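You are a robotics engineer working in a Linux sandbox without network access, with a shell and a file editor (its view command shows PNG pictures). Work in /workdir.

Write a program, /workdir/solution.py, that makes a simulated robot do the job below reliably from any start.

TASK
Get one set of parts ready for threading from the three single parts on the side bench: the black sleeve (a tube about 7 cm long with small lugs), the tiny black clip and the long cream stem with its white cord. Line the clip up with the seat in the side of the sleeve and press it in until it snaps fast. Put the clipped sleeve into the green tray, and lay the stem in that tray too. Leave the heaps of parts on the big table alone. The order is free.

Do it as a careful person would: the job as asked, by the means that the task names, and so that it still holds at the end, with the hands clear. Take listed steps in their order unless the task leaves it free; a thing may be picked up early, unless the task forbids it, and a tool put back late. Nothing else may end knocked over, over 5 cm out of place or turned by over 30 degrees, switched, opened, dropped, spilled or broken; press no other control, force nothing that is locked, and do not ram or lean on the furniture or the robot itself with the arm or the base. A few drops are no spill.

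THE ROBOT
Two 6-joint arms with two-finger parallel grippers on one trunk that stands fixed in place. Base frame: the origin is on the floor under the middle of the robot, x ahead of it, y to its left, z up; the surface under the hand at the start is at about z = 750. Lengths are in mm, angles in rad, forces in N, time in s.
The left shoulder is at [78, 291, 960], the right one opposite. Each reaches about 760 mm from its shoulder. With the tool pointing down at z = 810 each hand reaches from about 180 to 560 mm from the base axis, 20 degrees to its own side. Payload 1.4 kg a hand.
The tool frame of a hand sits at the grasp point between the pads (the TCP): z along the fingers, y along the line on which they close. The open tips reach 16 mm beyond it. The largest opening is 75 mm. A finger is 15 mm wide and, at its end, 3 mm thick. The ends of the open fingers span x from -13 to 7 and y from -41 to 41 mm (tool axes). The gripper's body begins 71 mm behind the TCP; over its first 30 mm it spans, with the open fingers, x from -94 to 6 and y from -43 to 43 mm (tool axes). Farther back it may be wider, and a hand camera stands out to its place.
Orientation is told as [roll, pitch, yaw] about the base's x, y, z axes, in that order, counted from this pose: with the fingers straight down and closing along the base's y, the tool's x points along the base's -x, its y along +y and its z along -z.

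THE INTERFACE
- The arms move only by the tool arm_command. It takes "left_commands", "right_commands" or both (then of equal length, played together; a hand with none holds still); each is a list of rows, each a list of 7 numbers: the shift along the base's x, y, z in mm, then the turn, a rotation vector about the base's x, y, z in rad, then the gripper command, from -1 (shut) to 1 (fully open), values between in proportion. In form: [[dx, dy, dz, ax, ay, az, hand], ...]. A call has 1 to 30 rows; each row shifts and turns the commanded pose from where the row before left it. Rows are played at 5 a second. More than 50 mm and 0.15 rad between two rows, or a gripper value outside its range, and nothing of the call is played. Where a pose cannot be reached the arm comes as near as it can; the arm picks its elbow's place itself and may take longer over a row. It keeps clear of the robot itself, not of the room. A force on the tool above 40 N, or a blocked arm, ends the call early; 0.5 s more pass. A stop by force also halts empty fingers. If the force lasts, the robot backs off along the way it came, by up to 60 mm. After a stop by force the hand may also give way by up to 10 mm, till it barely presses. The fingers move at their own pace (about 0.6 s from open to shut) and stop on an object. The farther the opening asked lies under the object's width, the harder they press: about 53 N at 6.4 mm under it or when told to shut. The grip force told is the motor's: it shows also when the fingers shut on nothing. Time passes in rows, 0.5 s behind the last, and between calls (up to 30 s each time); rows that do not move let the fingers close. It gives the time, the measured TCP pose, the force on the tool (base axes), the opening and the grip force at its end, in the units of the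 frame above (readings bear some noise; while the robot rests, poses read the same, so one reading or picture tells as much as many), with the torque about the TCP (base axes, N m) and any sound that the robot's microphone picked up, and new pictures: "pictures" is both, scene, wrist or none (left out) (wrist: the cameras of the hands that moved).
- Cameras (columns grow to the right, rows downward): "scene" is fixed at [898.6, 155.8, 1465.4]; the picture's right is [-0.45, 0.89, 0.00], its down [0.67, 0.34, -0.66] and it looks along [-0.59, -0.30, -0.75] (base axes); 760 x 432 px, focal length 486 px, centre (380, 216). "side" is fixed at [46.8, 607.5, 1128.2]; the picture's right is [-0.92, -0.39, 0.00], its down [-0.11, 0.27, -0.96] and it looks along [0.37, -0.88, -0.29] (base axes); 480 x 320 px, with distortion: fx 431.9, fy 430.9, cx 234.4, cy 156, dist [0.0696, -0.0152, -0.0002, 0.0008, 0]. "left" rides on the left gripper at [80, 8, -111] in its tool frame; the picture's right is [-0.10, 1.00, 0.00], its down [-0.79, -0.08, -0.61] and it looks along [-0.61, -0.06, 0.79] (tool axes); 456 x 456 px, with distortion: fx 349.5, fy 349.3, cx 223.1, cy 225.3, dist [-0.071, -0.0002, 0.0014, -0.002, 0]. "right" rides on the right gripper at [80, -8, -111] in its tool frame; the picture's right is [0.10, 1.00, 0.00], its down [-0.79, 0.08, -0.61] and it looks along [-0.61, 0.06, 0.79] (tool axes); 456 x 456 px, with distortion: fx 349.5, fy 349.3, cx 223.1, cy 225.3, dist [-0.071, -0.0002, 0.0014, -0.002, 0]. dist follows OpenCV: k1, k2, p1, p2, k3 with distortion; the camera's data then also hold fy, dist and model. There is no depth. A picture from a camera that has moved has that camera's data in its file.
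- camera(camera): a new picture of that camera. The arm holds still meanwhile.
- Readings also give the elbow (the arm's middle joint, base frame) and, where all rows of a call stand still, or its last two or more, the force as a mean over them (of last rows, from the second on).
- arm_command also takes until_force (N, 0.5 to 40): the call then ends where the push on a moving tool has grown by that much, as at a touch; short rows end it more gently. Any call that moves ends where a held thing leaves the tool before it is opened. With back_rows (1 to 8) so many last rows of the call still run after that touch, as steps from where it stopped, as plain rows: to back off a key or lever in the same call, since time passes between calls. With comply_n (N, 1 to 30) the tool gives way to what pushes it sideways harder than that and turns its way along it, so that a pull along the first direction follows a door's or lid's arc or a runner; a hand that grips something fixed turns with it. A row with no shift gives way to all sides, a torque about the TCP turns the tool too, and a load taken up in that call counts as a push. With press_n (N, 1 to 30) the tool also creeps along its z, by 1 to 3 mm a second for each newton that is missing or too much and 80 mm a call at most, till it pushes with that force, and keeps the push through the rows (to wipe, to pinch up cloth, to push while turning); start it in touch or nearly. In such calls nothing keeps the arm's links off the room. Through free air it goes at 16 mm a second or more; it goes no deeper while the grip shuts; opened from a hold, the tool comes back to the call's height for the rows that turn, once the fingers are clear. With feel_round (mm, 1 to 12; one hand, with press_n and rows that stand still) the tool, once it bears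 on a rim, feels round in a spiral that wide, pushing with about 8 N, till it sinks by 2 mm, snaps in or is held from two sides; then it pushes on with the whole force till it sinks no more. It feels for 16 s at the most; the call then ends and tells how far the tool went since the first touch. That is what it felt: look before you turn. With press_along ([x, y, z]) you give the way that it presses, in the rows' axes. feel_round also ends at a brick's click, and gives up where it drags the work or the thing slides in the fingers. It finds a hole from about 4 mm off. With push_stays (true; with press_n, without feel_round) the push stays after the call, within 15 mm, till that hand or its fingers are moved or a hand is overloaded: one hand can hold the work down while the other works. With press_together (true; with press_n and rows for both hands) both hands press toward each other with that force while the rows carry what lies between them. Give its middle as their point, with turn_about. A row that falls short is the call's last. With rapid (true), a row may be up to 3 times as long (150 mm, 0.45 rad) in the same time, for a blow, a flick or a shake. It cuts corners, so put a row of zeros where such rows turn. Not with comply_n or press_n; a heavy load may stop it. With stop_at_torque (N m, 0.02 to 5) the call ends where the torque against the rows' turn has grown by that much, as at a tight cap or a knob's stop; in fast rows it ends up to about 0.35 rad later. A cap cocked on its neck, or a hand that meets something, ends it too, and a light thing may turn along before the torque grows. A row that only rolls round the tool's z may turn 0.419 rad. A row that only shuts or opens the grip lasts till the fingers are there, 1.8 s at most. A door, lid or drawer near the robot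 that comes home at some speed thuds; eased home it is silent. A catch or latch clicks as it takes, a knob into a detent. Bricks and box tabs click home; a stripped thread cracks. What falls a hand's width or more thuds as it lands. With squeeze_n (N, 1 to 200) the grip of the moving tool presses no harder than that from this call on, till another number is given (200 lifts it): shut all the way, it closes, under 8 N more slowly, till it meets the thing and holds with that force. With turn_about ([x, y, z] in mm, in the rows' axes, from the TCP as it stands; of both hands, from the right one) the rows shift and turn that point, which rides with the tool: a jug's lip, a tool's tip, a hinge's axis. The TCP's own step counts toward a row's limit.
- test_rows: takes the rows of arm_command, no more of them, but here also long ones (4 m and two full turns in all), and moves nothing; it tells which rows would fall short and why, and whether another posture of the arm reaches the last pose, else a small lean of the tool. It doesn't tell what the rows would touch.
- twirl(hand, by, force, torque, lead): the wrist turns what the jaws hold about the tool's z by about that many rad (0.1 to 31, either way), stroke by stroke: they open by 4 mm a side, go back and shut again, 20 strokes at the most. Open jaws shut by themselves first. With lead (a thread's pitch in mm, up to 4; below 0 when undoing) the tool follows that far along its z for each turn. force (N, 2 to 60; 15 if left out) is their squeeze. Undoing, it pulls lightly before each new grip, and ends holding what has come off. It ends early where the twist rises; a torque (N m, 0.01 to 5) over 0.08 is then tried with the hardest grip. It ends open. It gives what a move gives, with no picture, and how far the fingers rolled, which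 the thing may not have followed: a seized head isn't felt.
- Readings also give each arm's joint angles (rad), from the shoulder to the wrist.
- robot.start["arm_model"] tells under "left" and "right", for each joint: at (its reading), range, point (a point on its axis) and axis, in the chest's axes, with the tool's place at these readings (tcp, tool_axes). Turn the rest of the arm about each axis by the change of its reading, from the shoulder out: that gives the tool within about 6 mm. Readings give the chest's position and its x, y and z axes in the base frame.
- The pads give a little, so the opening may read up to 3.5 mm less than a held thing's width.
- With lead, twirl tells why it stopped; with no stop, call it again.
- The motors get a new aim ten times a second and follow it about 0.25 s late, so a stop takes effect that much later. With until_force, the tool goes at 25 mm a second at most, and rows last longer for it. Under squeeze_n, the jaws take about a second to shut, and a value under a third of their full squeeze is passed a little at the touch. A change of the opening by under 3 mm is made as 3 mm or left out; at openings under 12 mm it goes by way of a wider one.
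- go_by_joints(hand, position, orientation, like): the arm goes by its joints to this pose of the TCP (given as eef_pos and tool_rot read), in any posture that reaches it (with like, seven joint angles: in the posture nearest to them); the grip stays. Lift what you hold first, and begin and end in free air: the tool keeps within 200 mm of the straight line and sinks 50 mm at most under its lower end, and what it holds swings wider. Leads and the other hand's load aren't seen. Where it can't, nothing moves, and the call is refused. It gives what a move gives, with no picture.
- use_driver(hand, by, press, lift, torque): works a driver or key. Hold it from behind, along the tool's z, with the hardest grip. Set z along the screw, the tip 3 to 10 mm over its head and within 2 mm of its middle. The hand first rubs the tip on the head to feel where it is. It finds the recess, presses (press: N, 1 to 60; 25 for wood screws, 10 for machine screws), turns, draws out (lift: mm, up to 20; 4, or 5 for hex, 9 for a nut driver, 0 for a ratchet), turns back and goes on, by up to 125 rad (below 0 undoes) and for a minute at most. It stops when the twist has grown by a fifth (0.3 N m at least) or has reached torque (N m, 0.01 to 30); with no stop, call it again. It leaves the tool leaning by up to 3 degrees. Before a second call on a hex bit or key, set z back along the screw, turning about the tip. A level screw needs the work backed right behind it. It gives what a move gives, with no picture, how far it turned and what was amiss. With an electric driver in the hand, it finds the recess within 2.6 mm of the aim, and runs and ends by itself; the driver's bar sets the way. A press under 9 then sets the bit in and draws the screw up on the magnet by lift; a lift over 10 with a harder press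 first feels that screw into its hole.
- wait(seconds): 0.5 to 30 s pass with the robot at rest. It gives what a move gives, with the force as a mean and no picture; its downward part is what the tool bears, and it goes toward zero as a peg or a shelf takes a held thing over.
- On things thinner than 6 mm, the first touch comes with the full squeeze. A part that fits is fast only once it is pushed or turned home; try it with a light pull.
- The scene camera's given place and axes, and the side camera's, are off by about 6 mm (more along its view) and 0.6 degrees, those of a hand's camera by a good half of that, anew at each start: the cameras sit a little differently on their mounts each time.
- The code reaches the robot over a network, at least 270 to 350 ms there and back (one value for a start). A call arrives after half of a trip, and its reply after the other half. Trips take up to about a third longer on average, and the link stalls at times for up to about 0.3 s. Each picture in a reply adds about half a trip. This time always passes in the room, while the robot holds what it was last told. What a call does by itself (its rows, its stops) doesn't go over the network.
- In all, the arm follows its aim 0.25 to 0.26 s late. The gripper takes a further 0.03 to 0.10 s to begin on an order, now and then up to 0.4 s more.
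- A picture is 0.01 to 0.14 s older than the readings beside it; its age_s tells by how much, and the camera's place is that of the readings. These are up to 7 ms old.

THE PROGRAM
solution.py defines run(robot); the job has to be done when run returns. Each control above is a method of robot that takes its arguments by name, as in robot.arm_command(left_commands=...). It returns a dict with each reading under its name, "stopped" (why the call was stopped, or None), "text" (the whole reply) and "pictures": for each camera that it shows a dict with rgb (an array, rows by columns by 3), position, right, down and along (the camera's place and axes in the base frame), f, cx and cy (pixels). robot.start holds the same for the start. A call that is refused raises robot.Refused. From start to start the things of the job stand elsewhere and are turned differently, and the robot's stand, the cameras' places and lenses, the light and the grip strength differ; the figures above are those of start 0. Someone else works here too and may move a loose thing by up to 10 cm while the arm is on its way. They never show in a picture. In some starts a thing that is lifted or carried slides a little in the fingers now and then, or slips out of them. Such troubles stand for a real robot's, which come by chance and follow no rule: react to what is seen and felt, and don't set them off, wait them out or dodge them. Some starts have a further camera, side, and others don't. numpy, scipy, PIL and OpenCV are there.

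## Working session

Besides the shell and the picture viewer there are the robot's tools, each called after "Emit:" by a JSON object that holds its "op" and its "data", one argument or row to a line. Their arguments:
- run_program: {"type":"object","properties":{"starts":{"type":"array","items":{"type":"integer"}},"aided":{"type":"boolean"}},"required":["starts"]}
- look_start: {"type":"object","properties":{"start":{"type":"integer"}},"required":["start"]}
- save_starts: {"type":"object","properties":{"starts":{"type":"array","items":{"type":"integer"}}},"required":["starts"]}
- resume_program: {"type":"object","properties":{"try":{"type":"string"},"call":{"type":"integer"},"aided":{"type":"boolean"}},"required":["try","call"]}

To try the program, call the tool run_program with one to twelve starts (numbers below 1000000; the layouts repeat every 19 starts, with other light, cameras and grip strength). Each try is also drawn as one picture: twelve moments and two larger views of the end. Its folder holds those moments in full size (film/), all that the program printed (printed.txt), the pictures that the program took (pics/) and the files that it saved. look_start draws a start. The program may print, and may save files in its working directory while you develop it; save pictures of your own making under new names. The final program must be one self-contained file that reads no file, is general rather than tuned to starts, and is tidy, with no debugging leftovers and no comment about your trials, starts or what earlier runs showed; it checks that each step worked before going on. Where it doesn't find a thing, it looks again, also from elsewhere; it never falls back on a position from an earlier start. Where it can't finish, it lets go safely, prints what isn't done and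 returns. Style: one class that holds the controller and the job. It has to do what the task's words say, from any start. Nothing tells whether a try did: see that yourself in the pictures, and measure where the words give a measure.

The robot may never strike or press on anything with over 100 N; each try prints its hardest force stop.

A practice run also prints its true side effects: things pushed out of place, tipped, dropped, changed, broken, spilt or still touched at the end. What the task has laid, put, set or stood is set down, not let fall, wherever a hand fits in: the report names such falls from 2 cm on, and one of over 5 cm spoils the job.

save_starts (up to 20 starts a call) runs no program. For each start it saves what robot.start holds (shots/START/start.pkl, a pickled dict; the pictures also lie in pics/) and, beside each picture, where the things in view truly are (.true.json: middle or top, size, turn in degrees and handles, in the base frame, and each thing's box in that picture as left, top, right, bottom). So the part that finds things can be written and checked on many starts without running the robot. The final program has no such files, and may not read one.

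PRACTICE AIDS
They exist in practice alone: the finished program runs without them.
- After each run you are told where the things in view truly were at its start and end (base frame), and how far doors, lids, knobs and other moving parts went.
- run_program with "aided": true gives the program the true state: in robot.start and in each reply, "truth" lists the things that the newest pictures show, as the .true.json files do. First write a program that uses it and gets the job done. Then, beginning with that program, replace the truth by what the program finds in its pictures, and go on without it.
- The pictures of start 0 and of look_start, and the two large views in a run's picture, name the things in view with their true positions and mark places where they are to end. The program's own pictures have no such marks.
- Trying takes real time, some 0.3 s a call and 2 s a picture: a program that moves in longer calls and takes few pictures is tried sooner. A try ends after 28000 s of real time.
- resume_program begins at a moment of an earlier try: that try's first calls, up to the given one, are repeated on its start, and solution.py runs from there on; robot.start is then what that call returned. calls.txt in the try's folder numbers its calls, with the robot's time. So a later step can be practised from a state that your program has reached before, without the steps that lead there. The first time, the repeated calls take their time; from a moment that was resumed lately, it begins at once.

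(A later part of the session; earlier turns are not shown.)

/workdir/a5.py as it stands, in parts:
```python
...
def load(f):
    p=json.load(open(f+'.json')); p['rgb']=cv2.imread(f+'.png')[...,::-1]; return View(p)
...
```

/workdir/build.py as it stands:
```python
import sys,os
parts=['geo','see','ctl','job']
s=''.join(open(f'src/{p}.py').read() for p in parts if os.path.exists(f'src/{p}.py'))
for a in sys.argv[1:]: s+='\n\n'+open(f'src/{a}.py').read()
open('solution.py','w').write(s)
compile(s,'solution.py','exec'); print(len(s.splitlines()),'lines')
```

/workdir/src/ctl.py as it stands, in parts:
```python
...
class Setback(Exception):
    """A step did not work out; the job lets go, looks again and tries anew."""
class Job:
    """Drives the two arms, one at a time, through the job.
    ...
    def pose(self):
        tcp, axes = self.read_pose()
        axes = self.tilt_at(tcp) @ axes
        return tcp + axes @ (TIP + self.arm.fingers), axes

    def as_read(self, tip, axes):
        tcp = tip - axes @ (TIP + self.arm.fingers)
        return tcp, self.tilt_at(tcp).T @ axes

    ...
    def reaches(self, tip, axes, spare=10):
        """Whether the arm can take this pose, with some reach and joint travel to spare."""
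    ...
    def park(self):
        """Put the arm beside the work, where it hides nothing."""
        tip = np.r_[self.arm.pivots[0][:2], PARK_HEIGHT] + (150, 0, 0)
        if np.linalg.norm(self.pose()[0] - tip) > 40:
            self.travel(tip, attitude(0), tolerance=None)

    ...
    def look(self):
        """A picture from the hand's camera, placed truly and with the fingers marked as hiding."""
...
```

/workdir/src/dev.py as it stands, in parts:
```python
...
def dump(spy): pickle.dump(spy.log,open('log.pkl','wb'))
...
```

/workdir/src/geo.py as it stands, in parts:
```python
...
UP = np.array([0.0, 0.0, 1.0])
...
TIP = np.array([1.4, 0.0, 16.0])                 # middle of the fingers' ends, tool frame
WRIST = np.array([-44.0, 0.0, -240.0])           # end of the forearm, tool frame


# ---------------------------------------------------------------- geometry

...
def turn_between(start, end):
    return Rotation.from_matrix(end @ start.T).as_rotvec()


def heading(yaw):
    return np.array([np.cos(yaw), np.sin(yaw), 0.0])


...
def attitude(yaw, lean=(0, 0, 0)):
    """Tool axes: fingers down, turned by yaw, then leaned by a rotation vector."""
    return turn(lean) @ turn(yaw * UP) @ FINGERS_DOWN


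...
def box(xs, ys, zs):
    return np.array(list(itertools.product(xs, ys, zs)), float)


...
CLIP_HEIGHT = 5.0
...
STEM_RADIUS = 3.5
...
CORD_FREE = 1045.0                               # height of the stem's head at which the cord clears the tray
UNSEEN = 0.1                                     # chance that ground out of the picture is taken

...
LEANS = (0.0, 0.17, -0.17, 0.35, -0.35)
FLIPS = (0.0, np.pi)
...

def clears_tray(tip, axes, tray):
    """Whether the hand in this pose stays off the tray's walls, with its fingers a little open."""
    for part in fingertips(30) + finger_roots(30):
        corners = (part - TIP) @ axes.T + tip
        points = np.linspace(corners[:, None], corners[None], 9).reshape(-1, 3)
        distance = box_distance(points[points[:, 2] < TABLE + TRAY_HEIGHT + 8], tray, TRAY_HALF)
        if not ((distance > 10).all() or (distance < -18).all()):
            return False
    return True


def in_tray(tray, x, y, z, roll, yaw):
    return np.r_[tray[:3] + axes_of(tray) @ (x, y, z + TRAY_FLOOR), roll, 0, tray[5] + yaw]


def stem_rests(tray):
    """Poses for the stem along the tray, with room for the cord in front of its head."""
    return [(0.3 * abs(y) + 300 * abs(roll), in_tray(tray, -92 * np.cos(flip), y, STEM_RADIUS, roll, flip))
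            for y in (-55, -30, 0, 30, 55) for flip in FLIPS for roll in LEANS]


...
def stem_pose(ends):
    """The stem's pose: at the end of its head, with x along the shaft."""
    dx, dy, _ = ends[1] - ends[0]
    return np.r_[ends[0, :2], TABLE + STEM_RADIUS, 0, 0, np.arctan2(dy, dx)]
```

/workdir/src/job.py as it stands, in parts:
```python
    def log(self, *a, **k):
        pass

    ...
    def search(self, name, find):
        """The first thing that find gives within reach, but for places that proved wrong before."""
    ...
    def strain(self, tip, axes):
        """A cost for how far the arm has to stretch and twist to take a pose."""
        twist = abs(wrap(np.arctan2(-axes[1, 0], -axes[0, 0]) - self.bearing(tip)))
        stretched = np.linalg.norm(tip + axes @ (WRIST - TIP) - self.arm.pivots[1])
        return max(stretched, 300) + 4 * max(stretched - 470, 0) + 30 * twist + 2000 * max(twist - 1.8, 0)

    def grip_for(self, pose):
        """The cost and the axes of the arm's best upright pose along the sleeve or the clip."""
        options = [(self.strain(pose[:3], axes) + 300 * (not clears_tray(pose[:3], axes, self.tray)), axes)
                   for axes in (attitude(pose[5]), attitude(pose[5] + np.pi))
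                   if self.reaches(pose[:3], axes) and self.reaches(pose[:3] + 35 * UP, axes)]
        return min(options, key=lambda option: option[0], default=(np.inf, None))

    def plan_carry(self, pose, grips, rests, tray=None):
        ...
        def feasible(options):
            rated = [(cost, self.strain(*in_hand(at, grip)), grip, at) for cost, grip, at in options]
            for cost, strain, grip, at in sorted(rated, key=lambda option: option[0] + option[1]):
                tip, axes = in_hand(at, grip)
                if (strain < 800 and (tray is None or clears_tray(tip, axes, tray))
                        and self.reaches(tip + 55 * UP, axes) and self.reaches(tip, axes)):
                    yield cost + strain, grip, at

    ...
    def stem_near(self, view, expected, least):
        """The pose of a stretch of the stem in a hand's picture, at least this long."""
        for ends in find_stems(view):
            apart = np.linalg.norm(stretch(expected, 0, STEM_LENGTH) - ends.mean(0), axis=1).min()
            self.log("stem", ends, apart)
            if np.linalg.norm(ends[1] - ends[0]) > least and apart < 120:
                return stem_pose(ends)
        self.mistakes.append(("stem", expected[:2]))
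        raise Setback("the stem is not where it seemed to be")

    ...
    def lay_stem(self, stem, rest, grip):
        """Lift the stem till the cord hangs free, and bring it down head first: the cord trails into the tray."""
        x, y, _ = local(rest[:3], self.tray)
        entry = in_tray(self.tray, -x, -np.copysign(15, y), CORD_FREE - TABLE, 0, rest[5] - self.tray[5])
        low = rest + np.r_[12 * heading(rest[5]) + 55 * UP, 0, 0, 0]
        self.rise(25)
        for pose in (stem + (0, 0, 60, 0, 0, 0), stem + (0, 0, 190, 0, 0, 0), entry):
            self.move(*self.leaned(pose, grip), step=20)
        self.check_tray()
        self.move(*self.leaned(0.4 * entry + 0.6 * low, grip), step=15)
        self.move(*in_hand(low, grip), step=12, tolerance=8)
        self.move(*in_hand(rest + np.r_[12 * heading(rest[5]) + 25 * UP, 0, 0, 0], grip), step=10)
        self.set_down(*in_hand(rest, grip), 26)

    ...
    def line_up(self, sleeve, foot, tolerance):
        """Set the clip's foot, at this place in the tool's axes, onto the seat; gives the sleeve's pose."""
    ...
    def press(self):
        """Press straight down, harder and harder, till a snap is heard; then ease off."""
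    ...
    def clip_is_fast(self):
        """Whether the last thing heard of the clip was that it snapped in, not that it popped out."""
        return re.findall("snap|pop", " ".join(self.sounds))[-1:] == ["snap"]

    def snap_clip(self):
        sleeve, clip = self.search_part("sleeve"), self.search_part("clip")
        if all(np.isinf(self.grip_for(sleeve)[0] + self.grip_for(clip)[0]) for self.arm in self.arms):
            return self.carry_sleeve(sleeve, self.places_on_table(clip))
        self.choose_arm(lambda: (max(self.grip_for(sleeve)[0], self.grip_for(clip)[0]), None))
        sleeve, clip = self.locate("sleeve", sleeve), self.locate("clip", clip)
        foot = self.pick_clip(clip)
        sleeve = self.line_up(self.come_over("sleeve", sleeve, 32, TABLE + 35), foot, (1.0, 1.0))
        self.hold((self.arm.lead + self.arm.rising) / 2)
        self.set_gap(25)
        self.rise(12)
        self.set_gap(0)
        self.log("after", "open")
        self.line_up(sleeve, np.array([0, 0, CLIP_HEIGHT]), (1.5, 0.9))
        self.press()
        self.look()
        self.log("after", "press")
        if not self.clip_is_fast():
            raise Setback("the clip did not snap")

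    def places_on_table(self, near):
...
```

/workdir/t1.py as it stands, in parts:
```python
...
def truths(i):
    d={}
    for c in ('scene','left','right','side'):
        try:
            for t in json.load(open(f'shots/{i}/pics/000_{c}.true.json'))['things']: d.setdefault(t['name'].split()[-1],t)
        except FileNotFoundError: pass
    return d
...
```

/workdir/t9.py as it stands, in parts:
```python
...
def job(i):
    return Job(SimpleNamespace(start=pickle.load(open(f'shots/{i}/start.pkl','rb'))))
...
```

```bash
cd /workdir && cat src/dev.py src/x6.py; cat t9.py t10.py t11.py ends.py; ls runs | tail -30
```

```text
import pickle, traceback
np.set_printoptions(linewidth=200, suppress=True, precision=1)
def say(*a):
    print(*a); open('more.txt','a').write(' '.join(map(str,a))+'\n')
class Spy:
    def __init__(s, robot):
        s.r=robot; s.start=robot.start; s.Refused=robot.Refused; s.log=[]; s.n=0; s.truth={}; s.job=None; s.note(robot.start)
    def note(s,o):
        for t in o.get('truth',[]):
            n=t['name'].split()[-1]; old=s.truth.get(n); s.truth[n]=t
            if old and n in('tray','sleeve','clip','stem') and s.job and s.job.arm.grip>-1 and np.linalg.norm(np.subtract(t['centre'],old['centre']))>12: say(f'  [{s.n}] MOVED',n,old['centre'],t['centre'])
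    def __getattr__(s,k):
        f=getattr(s.r,k)
        def g(**kw):
            o=f(**kw); s.n+=1; s.note(o)
            s.log.append((k,kw,{a:b for a,b in o.items() if a not in('arm_model','pictures')}))
            for l in o['text'].split('\n'):
                if k!='camera' and l and not l.startswith(('left_','right_','chest','clock','left joints','right joints')): say(f'  [{s.n}]',l[:200])
            return o
        return g
def tr(spy,*names):
    return ' '.join(f"{n}:{np.array(t['centre']).astype(int)} y{t.get('yaw',0):.0f} t{t.get('tilt',0)}" for n in names for t in [spy.truth.get(n)] if t)
def drawfit(view,parts,s=3):
    a,b,bl,n=outline(view,parts,2.5); C=np.vstack(parts); P=project(view,C[a]*(1-bl)+C[b]*bl)
    c=project(view,C).mean(0); w=int(max(45,abs(project(view,C)-c).max()+15)); x0,y0=int(max(c[0]-w,0)),int(max(c[1]-w,0))
    im=(255*(view.rgb/255)**0.6).astype(np.uint8)[y0:y0+2*w,x0:x0+2*w,::-1]
    if not im.size: return np.zeros((10,10,3),np.uint8)
    s=400/(2*w); im=cv2.resize(im,None,fx=s,fy=s,interpolation=cv2.INTER_CUBIC)
    for p in P: cv2.circle(im,tuple(((p-(x0,y0)+0.5)*s-0.5).round().astype(int).tolist()),1,(0,255,0),-1)
    return im
class Dev(Job):
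    def let_go(s):
        import sys; open('more.txt','a').write(f'[{s.robot.n}] SETBACK {sys.exc_info()[1]}\n'); print(f'   at [{s.robot.n}]'); super().let_go()
    def __init__(s,spy):
        super().__init__(spy); spy.job=s
    def log(s,tag,*a,pose=None,score=None,view=None):
        spy=s.robot; out=[f'[{spy.n}]',s.arm.name[0],tag]+[np.array2string(np.array(x),precision=2 if tag in('hand',) else 1).replace('\n','') if isinstance(x,(np.ndarray,list)) else (f'{x:.2f}' if isinstance(x,float) else str(x)) for x in a]
        if pose is not None:
            out+=[str(pose[:3]),str(np.degrees(pose[3:])),f'{score:.2f}']
            if view is not None: cv2.imwrite(f'fit_{spy.n:03d}_{tag}.jpg',drawfit(view,placed(SLEEVE if a[0]=='sleeve' else CLIP,pose)))
        if tag in('seat','shut','in hand','press','after'): out.append(rel(spy))
        open('more.txt','a').write(' '.join(out)+'\n')
        if tag in s.shown: print(*out)
    shown=()
def dump(spy): pickle.dump(spy.log,open('log.pkl','wb'))
def rel(spy):
    c,s=spy.truth.get('clip'),spy.truth.get('sleeve')
    if not c or not s: return ''
    d=(np.array(c['centre'])-s['centre'])@turn(np.radians(s['yaw'])*UP)
    return f"| true {d} dy{(c['yaw']-s['yaw']+90)%360-90:.0f} t{c['tilt']},{s['tilt']} S{s['centre'][0]:.0f},{s['centre'][1]:.0f}"
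def run(robot):
    spy=Spy(robot); j=Dev(spy)
    try: j.work()
    except Exception: traceback.print_exc()
    dump(spy)
import pickle,json,sys,time,glob
exec(open('src/geo.py').read()+open('src/see.py').read()+open('src/ctl.py').read()+open('src/job.py').read())
np.set_printoptions(linewidth=220,suppress=True,precision=2)
def job(i):
    return Job(SimpleNamespace(start=pickle.load(open(f'shots/{i}/start.pkl','rb'))))
def loadview(f):
    d=json.load(open(f.replace('.png','.json'))); d['rgb']=cv2.imread(f)[:,:,::-1]; return make_view(d)
if __name__=='__main__':
    j=job(0)
    for a in j.arms:
        print(a.name); print(np.c_[a.pivots,a.hinges,a.zero,a.limits]); print(a.tcp, (a.pivots-a.tcp)@a.tool)
    t=time.time()
    for k in range(20): j.reaches(np.array([800,0,760.]),attitude(0))
    print((time.time()-t)/20)
    for z in (752,835,900,950,980):
        print(z,[max(r for r in range(200,700,5) if r==200 or j.reaches(np.array([60+r,-300,z]),attitude(y),0)) for y in (0,0.8,1.57)])
from t9 import *
from t1 import truths
np.set_printoptions(precision=0)
def show(tag,v,T):
    head=np.array(T['stem']['centre'])-101*heading(np.radians(T['stem']['yaw']))
    print(tag,[f"{(e[0]-head)[:2]} L{np.linalg.norm(e[1]-e[0]):.0f} r{breadth(v,e)/breadth(v,e[::-1]):.2f}" for e in find_stems(v)])
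for i in range(19):
    s=pickle.load(open(f'shots/{i}/start.pkl','rb')); show(i,make_view(s['pictures']['scene']),truths(i))
for i,fs in ((0,['032_scene','037_right','039_right']),(9,['029_scene','033_right','035_right']),(7,['030_scene'])):
    for f in fs: show(f,loadview(f'runs/032_start{i}/pics/{f}.png'),truths(i))
from t9 import *
from t1 import truths
for i in map(int,sys.argv[1:]):
    j=job(i); j.park=lambda:None; T=truths(i); j.view=make_view(j.state['pictures']['scene']); j.tray=find_trays(j.view)[0]; j.tray[2]=TABLE
    print(i,tray_contents(j.view,j.tray),end='')
    y=np.radians(T['stem']['yaw']); stem=np.r_[np.array(T['stem']['centre'])-101*heading(y),0,0,y]
    t=time.time(); goals=j.places_aside(stem); home=j.tray
    print('  ',[(int(min(c,9999)),(g-home)[:2].astype(int).tolist()) for c,g in sorted(goals,key=lambda x:x[0])[:4]])
    grip,goal=j.choose_arm(lambda:j.plan_carry(j.tray,TRAY_GRIPS,goals)); print('   tray',j.arm.name,grip,(goal-home)[:2],f'{time.time()-t:.1f}s'); t=time.time()
    j.tray=goal
    try:
        grip,rest=j.choose_arm(lambda:j.plan_carry(stem,STEM_GRIPS,stem_rests(j.tray),j.tray)); print('   stem',j.arm.name,grip,local(rest[:3],j.tray),rest[3:],f'{time.time()-t:.1f}s')
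    except Setback as e: print('   stem',e)
    j.tray=home; t=time.time()
    P=lambda n:np.r_[T[n]['centre'],0,0,np.radians(T[n]['yaw'])]
    print('   snap',[(int(min(j.grip_for(P('sleeve'))[0],9999)),int(min(j.grip_for(P('clip'))[0],9999))) for j.arm in j.arms])
    try:
        rests=sleeve_rests(j.tray)+j.places_on_table(j.tray)
        grip,rest=j.choose_arm(lambda:j.plan_carry(P('sleeve'),SLEEVE_GRIPS,rests,j.tray)); print('   sleeve',j.arm.name,grip,local(rest[:3],j.tray),rest[3:],len(rests),f'{time.time()-t:.1f}s')
    except Setback as e: print('   sleeve',e)
import glob,sys
from t9 import *
from mont import mont
ims=[];L=[]
for d in sorted(sum((glob.glob(f'runs/{r}_start*') for r in sys.argv[1:]),[]),key=lambda d:int(d.split('start')[1])):
    f=sorted(glob.glob(d+'/pics/*scene.png'))[-1]; v=loadview(f); r,c=np.nonzero(cv2.morphologyEx(v.green.astype(np.uint8),cv2.MORPH_OPEN,disc(7))); x,y=int(c.mean()),int(r.mean())
    im=cv2.copyMakeBorder(cv2.imread(f),200,200,200,200,0)[y+85:y+315,x+60:x+340]; ims.append(im); L.append(d[5:])
mont(ims,'v/a.png',4 if len(ims)>6 else 3,1.1 if len(ims)>6 else 1.3,L)
023_start0
024_start0
025_start0
026_start0
026_start16
026_start9
027_start0
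027_start5
028_start0
028_start5
029_start0
029_start5
030_start0
030_start5
031_start0
031_start10
031_start7
032_start0
032_start7
032_start9
033_start0
033_start7
033_start8
034_start0
035_start0
035_start1
035_start11
035_start15
035_start2
035_start8
```

```bash
cd /workdir && cat runs/035_start11/more.txt | head -40; ls runs/035_start11/pics | grep png | head -30; cat mont.py; cat t1.py | head -20
```

```text
[3] r search tray [624.7 123.1 755.7   0.    0.    0. ]
[3] r left the stem is not in the tray the clip is not fast in the sleeve the sleeve is not in the tray
[4] r search stem [[ 542.2 -111.7  754. ] [ 523.3   -5.4  754. ]]
[10] l hand [[ 1.03 -0.28  2.36] [ 3.38  0.46 -3.05] [ 2.27  1.17  0.17]] [ 1.8   1.39 -0.17] [ 0.6   2.91 -4.09] 0.91
[12] l tray [-168.5    0.    24.     0.     4.7] [ -0.9 -13.    0.6   0.    0.    0. ] 0.99 [-57.2 127.8   0.    0.    0.    0. ]
[17] l clasp tray 2.7 [456.3 104.6 774.5]
[32] r search tray [562.9 247.8 752.4   0.    0.    0. ]
[32] r left the stem is not in the tray the tray is not back in its place the clip is not fast in the sleeve the sleeve is not in the tray
[33] r search stem [[ 541.8 -110.5  754. ] [ 507.    83.5  754. ]]
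[33] l stem plan [170.    0.   -3.    0.3   3.1] [654.9 250.4 756.    0.    0.    3.2]
[37] l stem [[ 507.3   83.9  754. ] [ 541.1 -101.2  754. ]] 7.01
[37] l stem plan [50.   0.  -3.   0.3  0. ] [471.  245.3 756.    0.    0.    0. ]
[40] l stem [[ 507.5   83.2  754. ] [ 540.9 -100.9  754. ]] 2.19
[45] l stem [[ 552.  -150.8  754. ] [ 509.3   84.9  754. ]] 6.28
[50] l clasp stem 4.6 [524.6  33.9 760.1]
[68] r search tray [563.  247.9 752.2   0.    0.    0. ]
[68] r left the tray is not back in its place the clip is not fast in the sleeve the sleeve is not in the tray
[71] l tray [-168.5    0.    24.     0.     4.7] [ 1.6 -2.1  0.5  0.   0.  -0. ] 0.97 [  61.7 -124.7    0.     0.     0.     0. ]
[77] l clasp tray 2.7 [394.6 241.7 773.8]
[90] r search tray [627.  126.6 750.9   0.    0.    0. ]
[90] r left the clip is not fast in the sleeve the sleeve is not in the tray
[91] r search sleeve [383.9 -18.4 758.4   0.    0.   -2.7]
[92] r search clip [ 380.8 -121.4  752.5    0.     0.    -2.4]
[98] r hand [[-4.24 -1.17  2.17] [-3.87 -0.31  2.63] [-3.49 -0.36  1.27]] [-3.34  2.04  2.02] [ 4.93 -6.95 -7.8 ] 0.92
[100] r recognise sleeve [375.9 -18.4 766.6] [-0.2  0.  26.5] 2.06
[103] r recognise clip [ 376.6 -121.9  752.5] [ 0.   0.  88.9] 3.07
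[107] r recognise clip [ 379.8 -118.5  752.5] [ 0.   0.  89.4] 3.02
[110] r track clip [ 380.3 -119.   752.5] [ 0.   0.  88.4] 2.75
[114] r table 756.62
[117] r track clip [ 380.2 -122.8  759.1] [ 0.   0.  93.7] 1.58
[117] r pick [-5.1 -0.5 -0.8] [-0.1  0.1  4.2]
[120] r track clip [ 380.4 -122.8  759.1] [ 0.  0. 93.] 1.67
[120] r pick [-2.2 -0.8  0.9] [-0.2  0.2  3.3]
[123] r track clip [ 380.4 -123.   759.1] [ 0.   0.  90.1] 1.52
[123] r pick [ 0.3  0.2 -0.5] [-0.2  0.2  0.9]
[125] r clasp clip 6.2 [ 380.  -123.2  757.6]
[127] r in hand -6.40 5.10 0.88 6.2 | true [-52.8 -90.8  18. ] dy242 t0,0 S382,-16
[130] r recognise sleeve [373.6 -17.  767.7] [ 0.4  0.  26.8] 1.95
[133] r track sleeve [373.6 -19.2 768.4] [ 0.9  0.  26.4] 1.96
[133] r seat False [-2.2  2.8  7.2] 7.19 [ 0.2 -0.2  0. ] 2.40 1.00 | true [-0.4  3.6 18. ] dy179 t0,0 S382,-16
000_left.png
000_right.png
000_scene.png
000_side.png
003_scene.png
004_scene.png
006_left.png
009_left.png
011_left.png
014_left.png
019_scene.png
039_scene.png
040_scene.png
045_left.png
048_left.png
054_left.png
068_scene.png
084_scene.png
088_left.png
094_scene.png
111_scene.png
112_scene.png
113_scene.png
115_right.png
117_right.png
119_right.png
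122_right.png
125_right.png
130_right.png
133_right.png
import cv2, numpy as np, sys
def mont(files, out, cols=3, scale=1.0, labels=None):
    ims=[cv2.imread(f) if isinstance(f,str) else f for f in files]
    ims=[cv2.resize(i,None,fx=scale,fy=scale,interpolation=cv2.INTER_CUBIC if scale>1 else cv2.INTER_AREA) for i in ims]
    h=max(i.shape[0] for i in ims); w=max(i.shape[1] for i in ims)
    rows=(len(ims)+cols-1)//cols
    M=np.zeros((rows*h,cols*w,3),np.uint8)
    for k,i in enumerate(ims):
        i=i.copy()
        if labels: cv2.putText(i,str(labels[k]),(3,14),0,0.5,(0,255,255),1)
        M[(k//cols)*h:(k//cols)*h+i.shape[0],(k%cols)*w:(k%cols)*w+i.shape[1]]=i
    cv2.imwrite(out,M)
def crop(f,cx,cy,w,h,s=6,gam=0.5):
    i=cv2.imread(f) if isinstance(f,str) else f
    i=cv2.copyMakeBorder(i,300,300,300,300,cv2.BORDER_CONSTANT)
    cx=int(round(cx))+300;cy=int(round(cy))+300
    c=i[cy-h//2:cy+h//2,cx-w//2:cx+w//2]
    c=(255*(c/255.)**gam).astype(np.uint8)
    return cv2.resize(c,None,fx=s,fy=s,interpolation=cv2.INTER_CUBIC)
import pickle,json,sys,time
exec(open('src/geo.py').read()+open('src/see.py').read())
np.set_printoptions(linewidth=220,suppress=True,precision=0)
def truths(i):
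    d={}
    for c in ('scene','left','right','side'):
        try:
            for t in json.load(open(f'shots/{i}/pics/000_{c}.true.json'))['things']: d.setdefault(t['name'].split()[-1],t)
        except FileNotFoundError: pass
    return d
if __name__=='__main__':
  for i in map(int,sys.argv[2:]):
    s=pickle.load(open(f'shots/{i}/start.pkl','rb')); T=truths(i)
    for c in sys.argv[1].split(','):
        t0=time.time(); v=make_view(s['pictures'][c])
        if c!='scene':
            p=np.array(s[c+'_eef_pos']); R=Rotation.from_euler('xyz',s[c+'_tool_rot']).as_matrix()@FINGERS_DOWN
            v.hidden=[f@R.T+p for f in fingertips(75)+finger_roots(75)]
        b=find_black_parts(v); st=find_stems(v); tr=(find_trays(v)+[None])[0]
        out=f'{i} {c} {time.time()-t0:.1f}s'
```

```bash
cd /workdir && grep -n "SETBACK\|reach" runs/035_start1/more.txt; tail -30 runs/035_start1/more.txt; cat runs/035_start1/printed.txt | tail -20
```

```text
66:  [177] right hand out of reach, approached as far as the arm can: row 5 (row 5: the arm would meet the robot's body; short by 3.0 mm and 0.0 rad)
67:[177] SETBACK the right arm stopped: out of reach
74:  [193] right hand out of reach, approached as far as the arm can: row 5 (row 5: the arm would meet the robot's body; short by 4.0 mm and 0.0 rad)
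75:[193] SETBACK the right arm stopped: out of reach
[152] l push 9 [ 0.3  0.4 -1.5] [-1.9  2.5 12.2]
  [153] heard: snap
[153] l push 12 [-0.3  1.  -2.8] [-2.3  2.1 14. ]
[156] l after press | true [ 2.  -0.4  9. ] dy180 t0,0 S268,5
[159] r search tray [ 526.2 -179.8  750.3    0.     0.     1.6]
[159] r left the sleeve is not in the tray
[160] r search sleeve [266.3  -6.4 758.4   0.    0.   -3. ]
[167] r hand [[ 0.01  0.22  0.75] [-0.1   0.57  0.01] [-0.39  0.68 -1.15]] [ 2.29 -1.5   0.46] [-0.48 -0.47  0.2 ] 0.94
[169] r recognise sleeve [274.6  -1.7 762. ] [-0.6  0.  11. ] 1.93
[169] r sleeve plan [-26.4   0.   -6.    0.    0. ] [ 528.  -257.8  760.9    0.     0.     1.6]
[174] r track sleeve [273.7   0.2 762.6] [ 0.   0.  11.5] 1.94
  [177] right hand out of reach, approached as far as the arm can: row 5 (row 5: the arm would meet the robot's body; short by 3.0 mm and 0.0 rad)
[177] SETBACK the right arm stopped: out of reach
[181] r search tray [ 526.3 -179.9  750.5    0.     0.     1.6]
[181] r left the sleeve is not in the tray
[182] r search sleeve [266.1  -6.4 758.4   0.    0.   -3. ]
[185] r recognise sleeve [273.1  -0.2 762.2] [-0.5  0.  11.3] 2.09
[185] r sleeve plan [-26.4   0.   -6.    0.    0. ] [ 528.  -257.9  760.9    0.     0.     1.6]
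[190] r track sleeve [274.    0.2 762.3] [-0.   0.  11.3] 2.00
  [193] right hand out of reach, approached as far as the arm can: row 5 (row 5: the arm would meet the robot's body; short by 4.0 mm and 0.0 rad)
[193] SETBACK the right arm stopped: out of reach
[197] r search tray [ 526.3 -179.8  750.4    0.     0.     1.6]
[197] r left the sleeve is not in the tray
[198] r search sleeve [266.4  -6.4 758.4   0.    0.   -3. ]
[201] r recognise sleeve [273.1  -0.3 762.4] [-0.2  0.  11.3] 2.00
[201] r sleeve plan [-26.4   0.   -6.    0.    0. ] [ 528.1 -257.8  760.9    0.     0.     1.6]
[206] r track sleeve [274.6  -0.2 762.2] [-0.1  0.  11.3] 1.96
[212] r clasp sleeve 18.4 [247.8  -4.8 755.4]
[226] r search tray [ 526.7 -180.   750.2    0.     0.     1.6]
[226] r left
  [153] heard: snap
  [177] right hand out of reach, approached as far as the arm can: row 5 (row 5: the arm would meet the robot's body; short by 3.0 mm and 0.0 rad)
Setback: the right arm stopped: out of reach.
   at [177]
  [193] right hand out of reach, approached as far as the arm can: row 5 (row 5: the arm would meet the robot's body; short by 4.0 mm and 0.0 rad)
Setback: the right arm stopped: out of reach.
   at [193]
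Done.
```

```bash
cd /workdir && cat > src/x8.py <<'EOF'
def run(robot):
    j=Job(robot); out=[]
    for j.arm in j.arms: j.park()
    for j.arm in j.arms:
        sg=np.sign(j.arm.pivots[0][1])
        for z in (735,755):
          for yaw in np.radians([-45,0,45,90,135,165])*-sg:
            for y in np.array([150,75,0,-75])*sg:
                xs=np.arange(330,149,-10)
                path=[j.as_read(np.array([x,y,z],float),attitude(yaw)) for x in xs]
                aim=j.arm.aim; rows=[]
                for tcp,ax in path:
                    rows.append(np.r_[tcp-aim[0],turn_between(aim[1],ax),1].round(3).tolist()); aim=(tcp,ax)
                t=robot.test_rows(**{j.arm.name+'_commands':rows})['text']
                out.append((j.arm.name,z,yaw,y,t))
                if len(out)<4: print(t)
    pickle.dump(out,open('map.pkl','wb'))
EOF
python3 build.py dev x8; python3 - <<'EOF'
import sys; sys.argv=['x']
exec(open('/workdir/t1.py').read().split("if __name__")[0])
for i in range(19):
    T=truths(i); print(i,*[f"{n}:{np.array(T[n]['centre'][:2]).astype(int)} {T[n]['yaw']:.0f}" for n in ('tray','stem','sleeve','clip') if n in T])
EOF
```

```text
1297 lines
0 tray:[ 575 -173] 2 stem:[439 -74] 10 sleeve:[294 -32] -39 clip:[330  70] 180
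1 tray:[ 525 -173] 2 stem:[389 -74] 10 sleeve:[269   5] 11 clip:[280  70] 180
2 tray:[ 525 -123] 2 stem:[389 -24] 10 sleeve:[418 144] -70 clip:[280 120] 180
3 tray:[ 525 -123] 2 stem:[389 -24] 10 sleeve:[334 154] 30 clip:[280 120] 180
4 tray:[ 575 -123] 2 stem:[439 -24] 10 sleeve:[432 133] 14 clip:[330 120] 180
5 tray:[ 525 -173] 2 stem:[389 -74] 10 sleeve:[394 142] -62 clip:[280  70] 180
6 tray:[ 520 -176] 3 stem:[383 -76] 7 sleeve:[256 -53] 83 clip:[280  70] 180
7 tray:[623 125] 92 stem:[524 -11] 100 sleeve:[367 -20] -142 clip:[ 380 -120] -90
8 tray:[575 -73] 2 stem:[439  26] 10 sleeve:[400 204] 168 clip:[330 170] 180
9 tray:[ 575 -223] 2 stem:[ 439 -124] 10 sleeve:[288 -89] -64 clip:[330  20] 180
10 tray:[ 525 -173] 2 stem:[389 -74] 10 sleeve:[265  -5] 52 clip:[280  70] 180
11 tray:[623 126] 92 stem:[524 -11] 100 sleeve:[382 -16] 28 clip:[ 380 -120] -90
12 tray:[575 -73] 2 stem:[439  26] 10 sleeve:[420 150] 7 clip:[330 170] 180
13 tray:[ 525 -173] 2 stem:[389 -74] 10 sleeve:[384  51] -85 clip:[280  70] 180
14 tray:[ 525 -173] 2 stem:[389 -74] 10 sleeve:[332  80] -102 clip:[280  70] 180
15 tray:[ 525 -123] 2 stem:[389 -24] 10 sleeve:[439 100] 50 clip:[280 120] 180
16 tray:[623 125] 92 stem:[524 -11] 100 sleeve:[365   0] -71 clip:[ 380 -120] -90
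17 tray:[623 125] 92 stem:[524 -11] 100 sleeve:[316 -96] 17 clip:[ 380 -120] -90
18 tray:[ 525 -173] 2 stem:[389 -74] 10 sleeve:[427  92] -139 clip:[280  70] 180
```

Emit:
{"op": "run_program", "data": {
  "starts": [1],
  "aided": true
}}

```text
start 1: the program ran to its end; ended at 34 s after 98 calls; force stops 0; side effects: none; picture: runs/036_start1/film.png
truly, at the start (base frame, mm): spare black sleeve middle [269.0, 5.0, 758.0], turned 11.0 degrees; green tray middle [525.0, -173.0, 776.0], turned 2.0 degrees; spare stem middle [389.0, -74.0, 754.0], turned 10.0 degrees; loose clip middle [280.0, 70.0, 752.0], turned 180.0 degrees; stem's tied cord middle [289.0, -191.0, 752.0]
truly, at the end (base frame, mm): spare black sleeve middle [269.0, 5.0, 758.0], turned 11.0 degrees; green tray middle [525.0, -173.0, 776.0], turned 2.0 degrees; spare stem middle [389.0, -74.0, 754.0], turned 10.0 degrees; stem's tied cord middle [289.0, -191.0, 752.0]; loose clip middle [280.0, 70.0, 752.0], turned 180.0 degrees
left hand would fall short: row 11, 12, 13, 14, 15, 16, 17, 18, 19 (row 11: the arm would meet the robot's body; short by 6.0 mm and 0.0 rad; no clear posture reaches the last pose from here)
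left hand would fall short: row 11, 12, 13, 14, 15, 16, 17, 18, 19 (row 11: the arm would meet the robot's body; short by 6.0 mm and 0.0 rad; no clear posture reaches the last pose from here)
left hand would fall short: row 11, 12, 13, 14, 15, 16, 17, 18, 19 (row 11: the arm would meet the robot's body; short by 7.0 mm and 0.0 rad; no clear posture reaches the last pose from here)
```

```bash
cd /workdir && python3 - <<'EOF'
import pickle,re,numpy as np
o=pickle.load(open('runs/036_start1/map.pkl','rb'))
for k in range(0,len(o),4):
    s=''
    for n,z,yaw,y,t in o[k:k+4]:
        m=re.search(r'\(row (\d+): ([^;]*); short by ([\d.]+)',t)
        s+=f' | y{y:5.0f} x{(340-10*int(m.group(1)))+(float(m.group(3))) if m else 0:4.0f} {m.group(2)[-12:] if m else "":12s}'
    print(n[0],z,f'{np.degrees(yaw):5.0f}',s)
EOF
```

```text
l 735    45  | y  150 x 236 robot's body | y   75 x 236 robot's body | y    0 x 237 robot's body | y  -75 x 238 robot's body
l 735    -0  | y  150 x 252 robot's body | y   75 x 253 robot's body | y    0 x 251 robot's body | y  -75 x 252 robot's body
l 735   -45  | y  150 x 226 robot's body | y   75 x 227 robot's body | y    0 x 228 robot's body | y  -75 x 227 robot's body
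l 735   -90  | y  150 x 228 robot's body | y   75 x 228 robot's body | y    0 x 228 robot's body | y  -75 x 228 robot's body
l 735  -135  | y  150 x 275 robot's body | y   75 x 275 robot's body | y    0 x 275 robot's body | y  -75 x 275 robot's body
l 735  -165  | y  150 x 348 he shoulder) | y   75 x 273 robot's body | y    0 x 273 robot's body | y  -75 x 272 robot's body
l 755    45  | y  150 x 212 robot's body | y   75 x 211 robot's body | y    0 x 211 robot's body | y  -75 x 211 robot's body
l 755    -0  | y  150 x 169 robot's body | y   75 x 171 robot's body | y    0 x 170 robot's body | y  -75 x 170 robot's body
l 755   -45  | y  150 x 212 robot's body | y   75 x 212 robot's body | y    0 x 213 robot's body | y  -75 x 213 robot's body
l 755   -90  | y  150 x 228 robot's body | y   75 x 228 robot's body | y    0 x 228 robot's body | y  -75 x 228 robot's body
l 755  -135  | y  150 x 275 robot's body | y   75 x 275 robot's body | y    0 x 275 robot's body | y  -75 x 275 robot's body
l 755  -165  | y  150 x 347 he shoulder) | y   75 x 273 robot's body | y    0 x 273 robot's body | y  -75 x 272 robot's body
r 735   -45  | y -150 x 236 robot's body | y  -75 x 236 robot's body | y   -0 x 237 robot's body | y   75 x 237 robot's body
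r 735     0  | y -150 x 252 robot's body | y  -75 x 252 robot's body | y   -0 x 251 robot's body | y   75 x 252 robot's body
r 735    45  | y -150 x 226 robot's body | y  -75 x 227 robot's body | y   -0 x 227 robot's body | y   75 x 227 robot's body
r 735    90  | y -150 x 228 robot's body | y  -75 x 228 robot's body | y   -0 x 228 robot's body | y   75 x 228 robot's body
r 735   135  | y -150 x 275 robot's body | y  -75 x 275 robot's body | y   -0 x 275 robot's body | y   75 x 275 robot's body
r 735   165  | y -150 x 348 he shoulder) | y  -75 x 273 robot's body | y   -0 x 273 robot's body | y   75 x 273 robot's body
r 755   -45  | y -150 x 211 robot's body | y  -75 x 211 robot's body | y   -0 x 211 robot's body | y   75 x 211 robot's body
r 755     0  | y -150 x 169 robot's body | y  -75 x 171 robot's body | y   -0 x 170 robot's body | y   75 x 170 robot's body
r 755    45  | y -150 x 212 robot's body | y  -75 x 212 robot's body | y   -0 x 213 robot's body | y   75 x 213 robot's body
r 755    90  | y -150 x 228 robot's body | y  -75 x 228 robot's body | y   -0 x 228 robot's body | y   75 x 228 robot's body
r 755   135  | y -150 x 275 robot's body | y  -75 x 275 robot's body | y   -0 x 275 robot's body | y   75 x 275 robot's body
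r 755   165  | y -150 x 348 he shoulder) | y  -75 x 273 robot's body | y   -0 x 273 robot's body | y   75 x 273 robot's body
```

```bash
cd /workdir && python3 - <<'EOF'
import re
g=open('src/geo.py').read(); j=open('src/job.py').read()
g=g.replace('''WRIST = np.array([-44.0, 0.0, -240.0])           # end of the forearm, tool frame
''','''WRIST = np.array([-44.0, 0.0, -240.0])           # end of the forearm, tool frame
CAMERA = np.array([80.0, 0.0, -111.0])
TRUNK_FRONT, TRUNK_TOP = 182.0, 885.0
''')
g=g.replace('''def clears_tray(tip, axes, tray):''','''def clears_trunk(tip, axes):
    x, _, z = ((np.vstack([CAMERA, box((6, -94), (-50, 50), (-71,))]) - TIP) @ axes.T + tip).T
    return ((x > TRUNK_FRONT) | (z > TRUNK_TOP)).all()


def clears_tray(tip, axes, tray):''')
g=g.replace('''    return [(0.3 * abs(y) + 300 * abs(roll), in_tray(tray, -92 * np.cos(flip), y, STEM_RADIUS, roll, flip))
            for y in (-55, -30, 0, 30, 55) for flip in FLIPS for roll in LEANS]''','''    return [(0.3 * abs(y) + 300 * abs(roll), in_tray(tray, -92 * np.cos(flip), y, STEM_RADIUS, roll, flip))
            for y in (-55, -30, 30, 55) for flip in FLIPS for roll in LEANS]''')
j=j.replace('''        options = [(self.strain(pose[:3], axes) + 300 * (not clears_tray(pose[:3], axes, self.tray)), axes)
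                   for axes in (attitude(pose[5]), attitude(pose[5] + np.pi))
                   if self.reaches(pose[:3], axes) and self.reaches(pose[:3] + 35 * UP, axes)]
''','''        tip, options = pose[:3], []
        for axes in (attitude(pose[5]), attitude(pose[5] + np.pi)):
            if self.reaches(tip, axes) and self.reaches(tip + 35 * UP, axes):
                clear = clears_trunk(tip - 20 * UP, axes) and clears_tray(tip, axes, self.tray)
                options.append((self.strain(tip, axes) + CRAMPED * (not clear), axes))
''')
j=j.replace('''                if (strain < 800 and (tray is None or clears_tray(tip, axes, tray))
''','''                if (strain < CRAMPED and clears_trunk(tip, axes) and (tray is None or clears_tray(tip, axes, tray))
''')
g=g.replace('''UNSEEN = 0.1 ''','''CRAMPED = 800.0                                  # cost from which on a pose is shunned
UNSEEN = 0.1 ''')
j=j.replace('''        if all(np.isinf(self.grip_for(sleeve)[0] + self.grip_for(clip)[0]) for self.arm in self.arms):
''','''        if all(self.grip_for(sleeve)[0] > CRAMPED or np.isinf(self.grip_for(clip)[0]) for self.arm in self.arms):
''')
j=j.replace('''                return stem_pose(ends)
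''','''                return stem_pose(ends if (ends[1] - ends[0]) @ heading(expected[5]) > 0 else ends[::-1])
''')
j=j.replace('''-x, -np.copysign(15, y), CORD_FREE''','''-x, y - np.copysign(75, y), CORD_FREE''')
open('src/geo.py','w').write(g); open('src/job.py','w').write(j)
EOF
python3 t11.py 0 1 3 4 6 8 9 10 12 15 16 17 2>&1 | grep -v "^$" | cut -c1-170
```

```text
0 set()   [(556, [2, -99]), (624, [44, -100]), (679, [-42, -112]), (9999, [129, 3])]
   tray right [ 0. 98. 24.  0.  0.] [   3. -100.] 1.2s
   stem right [50.  0. -3.  0.  0.] [-92.  30.   6.] [0. 0. 2.] 0.1s
   snap [(443, 394), (392, 507)]
   sleeve right [-26.   0.  -6.   0.   0.] [-78.  40.  11.] [0. 0. 2.] 1376 0.8s
1 set()   [(613, [3, -89]), (685, [-38, -103]), (725, [41, -91]), (995, [87, -81])]
   tray right [ 0. 98. 24.  0.  0.] [  3. -90.] 1.4s
   stem right [50.  0. -3.  0.  0.] [-92.  30.   6.] [0. 0. 2.] 0.1s
   snap [(400, 358), (415, 474)]
   sleeve right [-26.   0.  -6.  -0.   0.] [-78.  40.  11.] [0. 0. 5.] 1372 0.4s
3 set()   [(548, [4, -99]), (560, [42, -90]), (573, [-37, -103]), (915, [88, -81])]
   tray right [ 0. 98. 24.  0.  0.] [ -38. -103.] 1.8s
   stem right [50.  0. -3.  0.  0.] [-92.  30.   6.] [0. 0. 2.] 0.1s
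   snap [(351, 325), (9999, 563)]
   sleeve left [-26.   0.  -6.   0.   0.] [78. 20. 11.] [0. 0. 6.] 1364 0.5s
4 set()   [(780, [1, -99]), (816, [39, -91]), (881, [-43, -111]), (9999, [86, -83])]
   tray right [ 0. 98. 24.  0.  0.] [   2. -100.] 1.3s
   stem right [50.  0. -3.  0.  0.] [-92.  30.   6.] [-0.  0.  2.] 0.1s
   snap [(447, 364), (9999, 9999)]
   sleeve left [-26.   0.  -6.   0.   0.] [104.  20.  11.] [-0.  0.  6.] 1368 0.5s
6 set()   [(632, [6, -109]), (640, [48, -98]), (672, [-39, -113]), (9999, [129, 7])]
   tray right [ 0. 98. 24.  0.  0.] [ -39. -113.] 2.2s
   stem right [50.  0. -3.  0.  0.] [92. 30.  6.] [0. 0. 5.] 0.1s
   snap [(444, 358), (358, 471)]
   sleeve right [-26.   0.  -6.   0.   0.] [-104.   20.   11.] [0. 0. 6.] 1364 0.8s
8 set()   [(505, [2, -79]), (550, [36, -82]), (580, [-35, -93]), (9999, [72, -68])]
   tray right [-15.  98.  24.   0.   0.] [  2. -80.] 1.3s
   stem right [50.  0. -3.  0.  0.] [-92.  30.   6.] [-0.  0.  2.] 0.1s
   snap [(384, 338), (9999, 9999)]
   sleeve left [-20.   0.  -6.   0.   3.] [178. 233.   8.] [0. 0. 2.] 1368 0.5s
9 set()   [(793, [2, -99]), (843, [40, -91]), (911, [-42, -112]), (9999, [127, 57])]
   tray right [ 0. 98. 24.  0.  3.] [   3. -100.] 0.9s
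   stem right [50.  0. -3.  0.  0.] [92. 30.  6.] [0. 0. 5.] 0.1s
   snap [(521, 428), (355, 462)]
   sleeve right [-20.   0.  -6.   0.   3.] [-26.  40.  11.] [0. 0. 2.] 1420 0.9s
10 set()   [(747, [3, -99]), (804, [-42, -112]), (908, [45, -100]), (1134, [95, -88])]
   tray right [ 0. 98. 24.  0.  0.] [   3. -100.] 1.7s
   stem right [50.  0. -3.  0.  0.] [-92.  30.   6.] [0. 0. 2.] 0.1s
   snap [(569, 358), (394, 473)]
   sleeve right [-26.   0.  -6.   0.   0.] [-104.   20.   11.] [0. 0. 6.] 1392 0.7s
12 set()   [(750, [2, -99]), (868, [-42, -112]), (903, [40, -91]), (9999, [109, 48])]
   tray right [-45.  98.  24.   0.   0.] [   3. -100.] 1.3s
   stem right [50.  0. -3.  0.  0.] [-92.  30.   6.] [-0.  0.  2.] 0.1s
   snap [(429, 338), (9999, 9999)]
   sleeve left [-26.   0.  -6.   0.   0.] [104.  20.  11.] [-0.  0.  6.] 1372 0.5s
15 set()   [(765, [2, -109]), (780, [44, -100]), (835, [-47, -121]), (997, [93, -90])]
   tray right [ 0. 98. 24.  0.  0.] [   2. -110.] 1.7s
   stem right [50.  0. -3.  0.  0.] [-92.  30.   6.] [0. 0. 2.] 0.1s
   snap [(464, 325), (9999, 559)]
   sleeve left [-26.   0.  -6.  -0.   0.] [161. 222.   8.] [0. 0. 0.] 1372 0.2s
16 set()   [(839, [-53, 118]), (878, [-3, 119]), (9999, [82, 36]), (9999, [89, 2])]
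   tray left [-168.    0.   24.    0.    5.] [-53. 119.] 0.7s
   stem left [170.   0.  -3.   0.   3.] [92. 30.  6.] [0. 0. 3.] 0.1s
   snap [(468, 9999), (468, 406)]
   sleeve left [-26.   0.  -6.   0.   0.] [-78.  40.  11.] [0. 0. 0.] 1360 0.6s
17 set()   [(687, [-3, 129]), (699, [-56, 128]), (877, [-130, 124]), (9999, [100, 44])]
   tray left [-168.    0.   24.    0.    5.] [-57. 128.] 0.6s
   stem left [170.   0.  -3.   0.   3.] [92. 30.  6.] [0. 0. 3.] 0.1s
   snap [(522, 9999), (365, 406)]
   sleeve left [-26.   0.  -6.   0.   0.] [-104.   20.   11.] [0. 0. 1.] 1360 0.8s
```

```bash
cd /workdir && python3 - <<'EOF'
j=open('src/job.py').read()
j=j.replace('''        self.line_up(sleeve, np.array([0, 0, CLIP_HEIGHT]), (1.5, 0.9))
        self.press()
        self.look()
        self.log("after", "press")
        if not self.clip_is_fast():
            raise Setback("the clip did not snap")
''','''        for _ in range(2):
            sleeve = self.line_up(sleeve, np.array([0, 0, CLIP_HEIGHT]), (1.5, 0.9))
            self.press()
            self.look()
            self.log("after", "press")
            if self.clip_is_fast():
                return
        raise Setback("the clip did not snap")
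''')
open('src/job.py','w').write(j)
EOF
python3 build.py dev x6
```

```text
1297 lines
```

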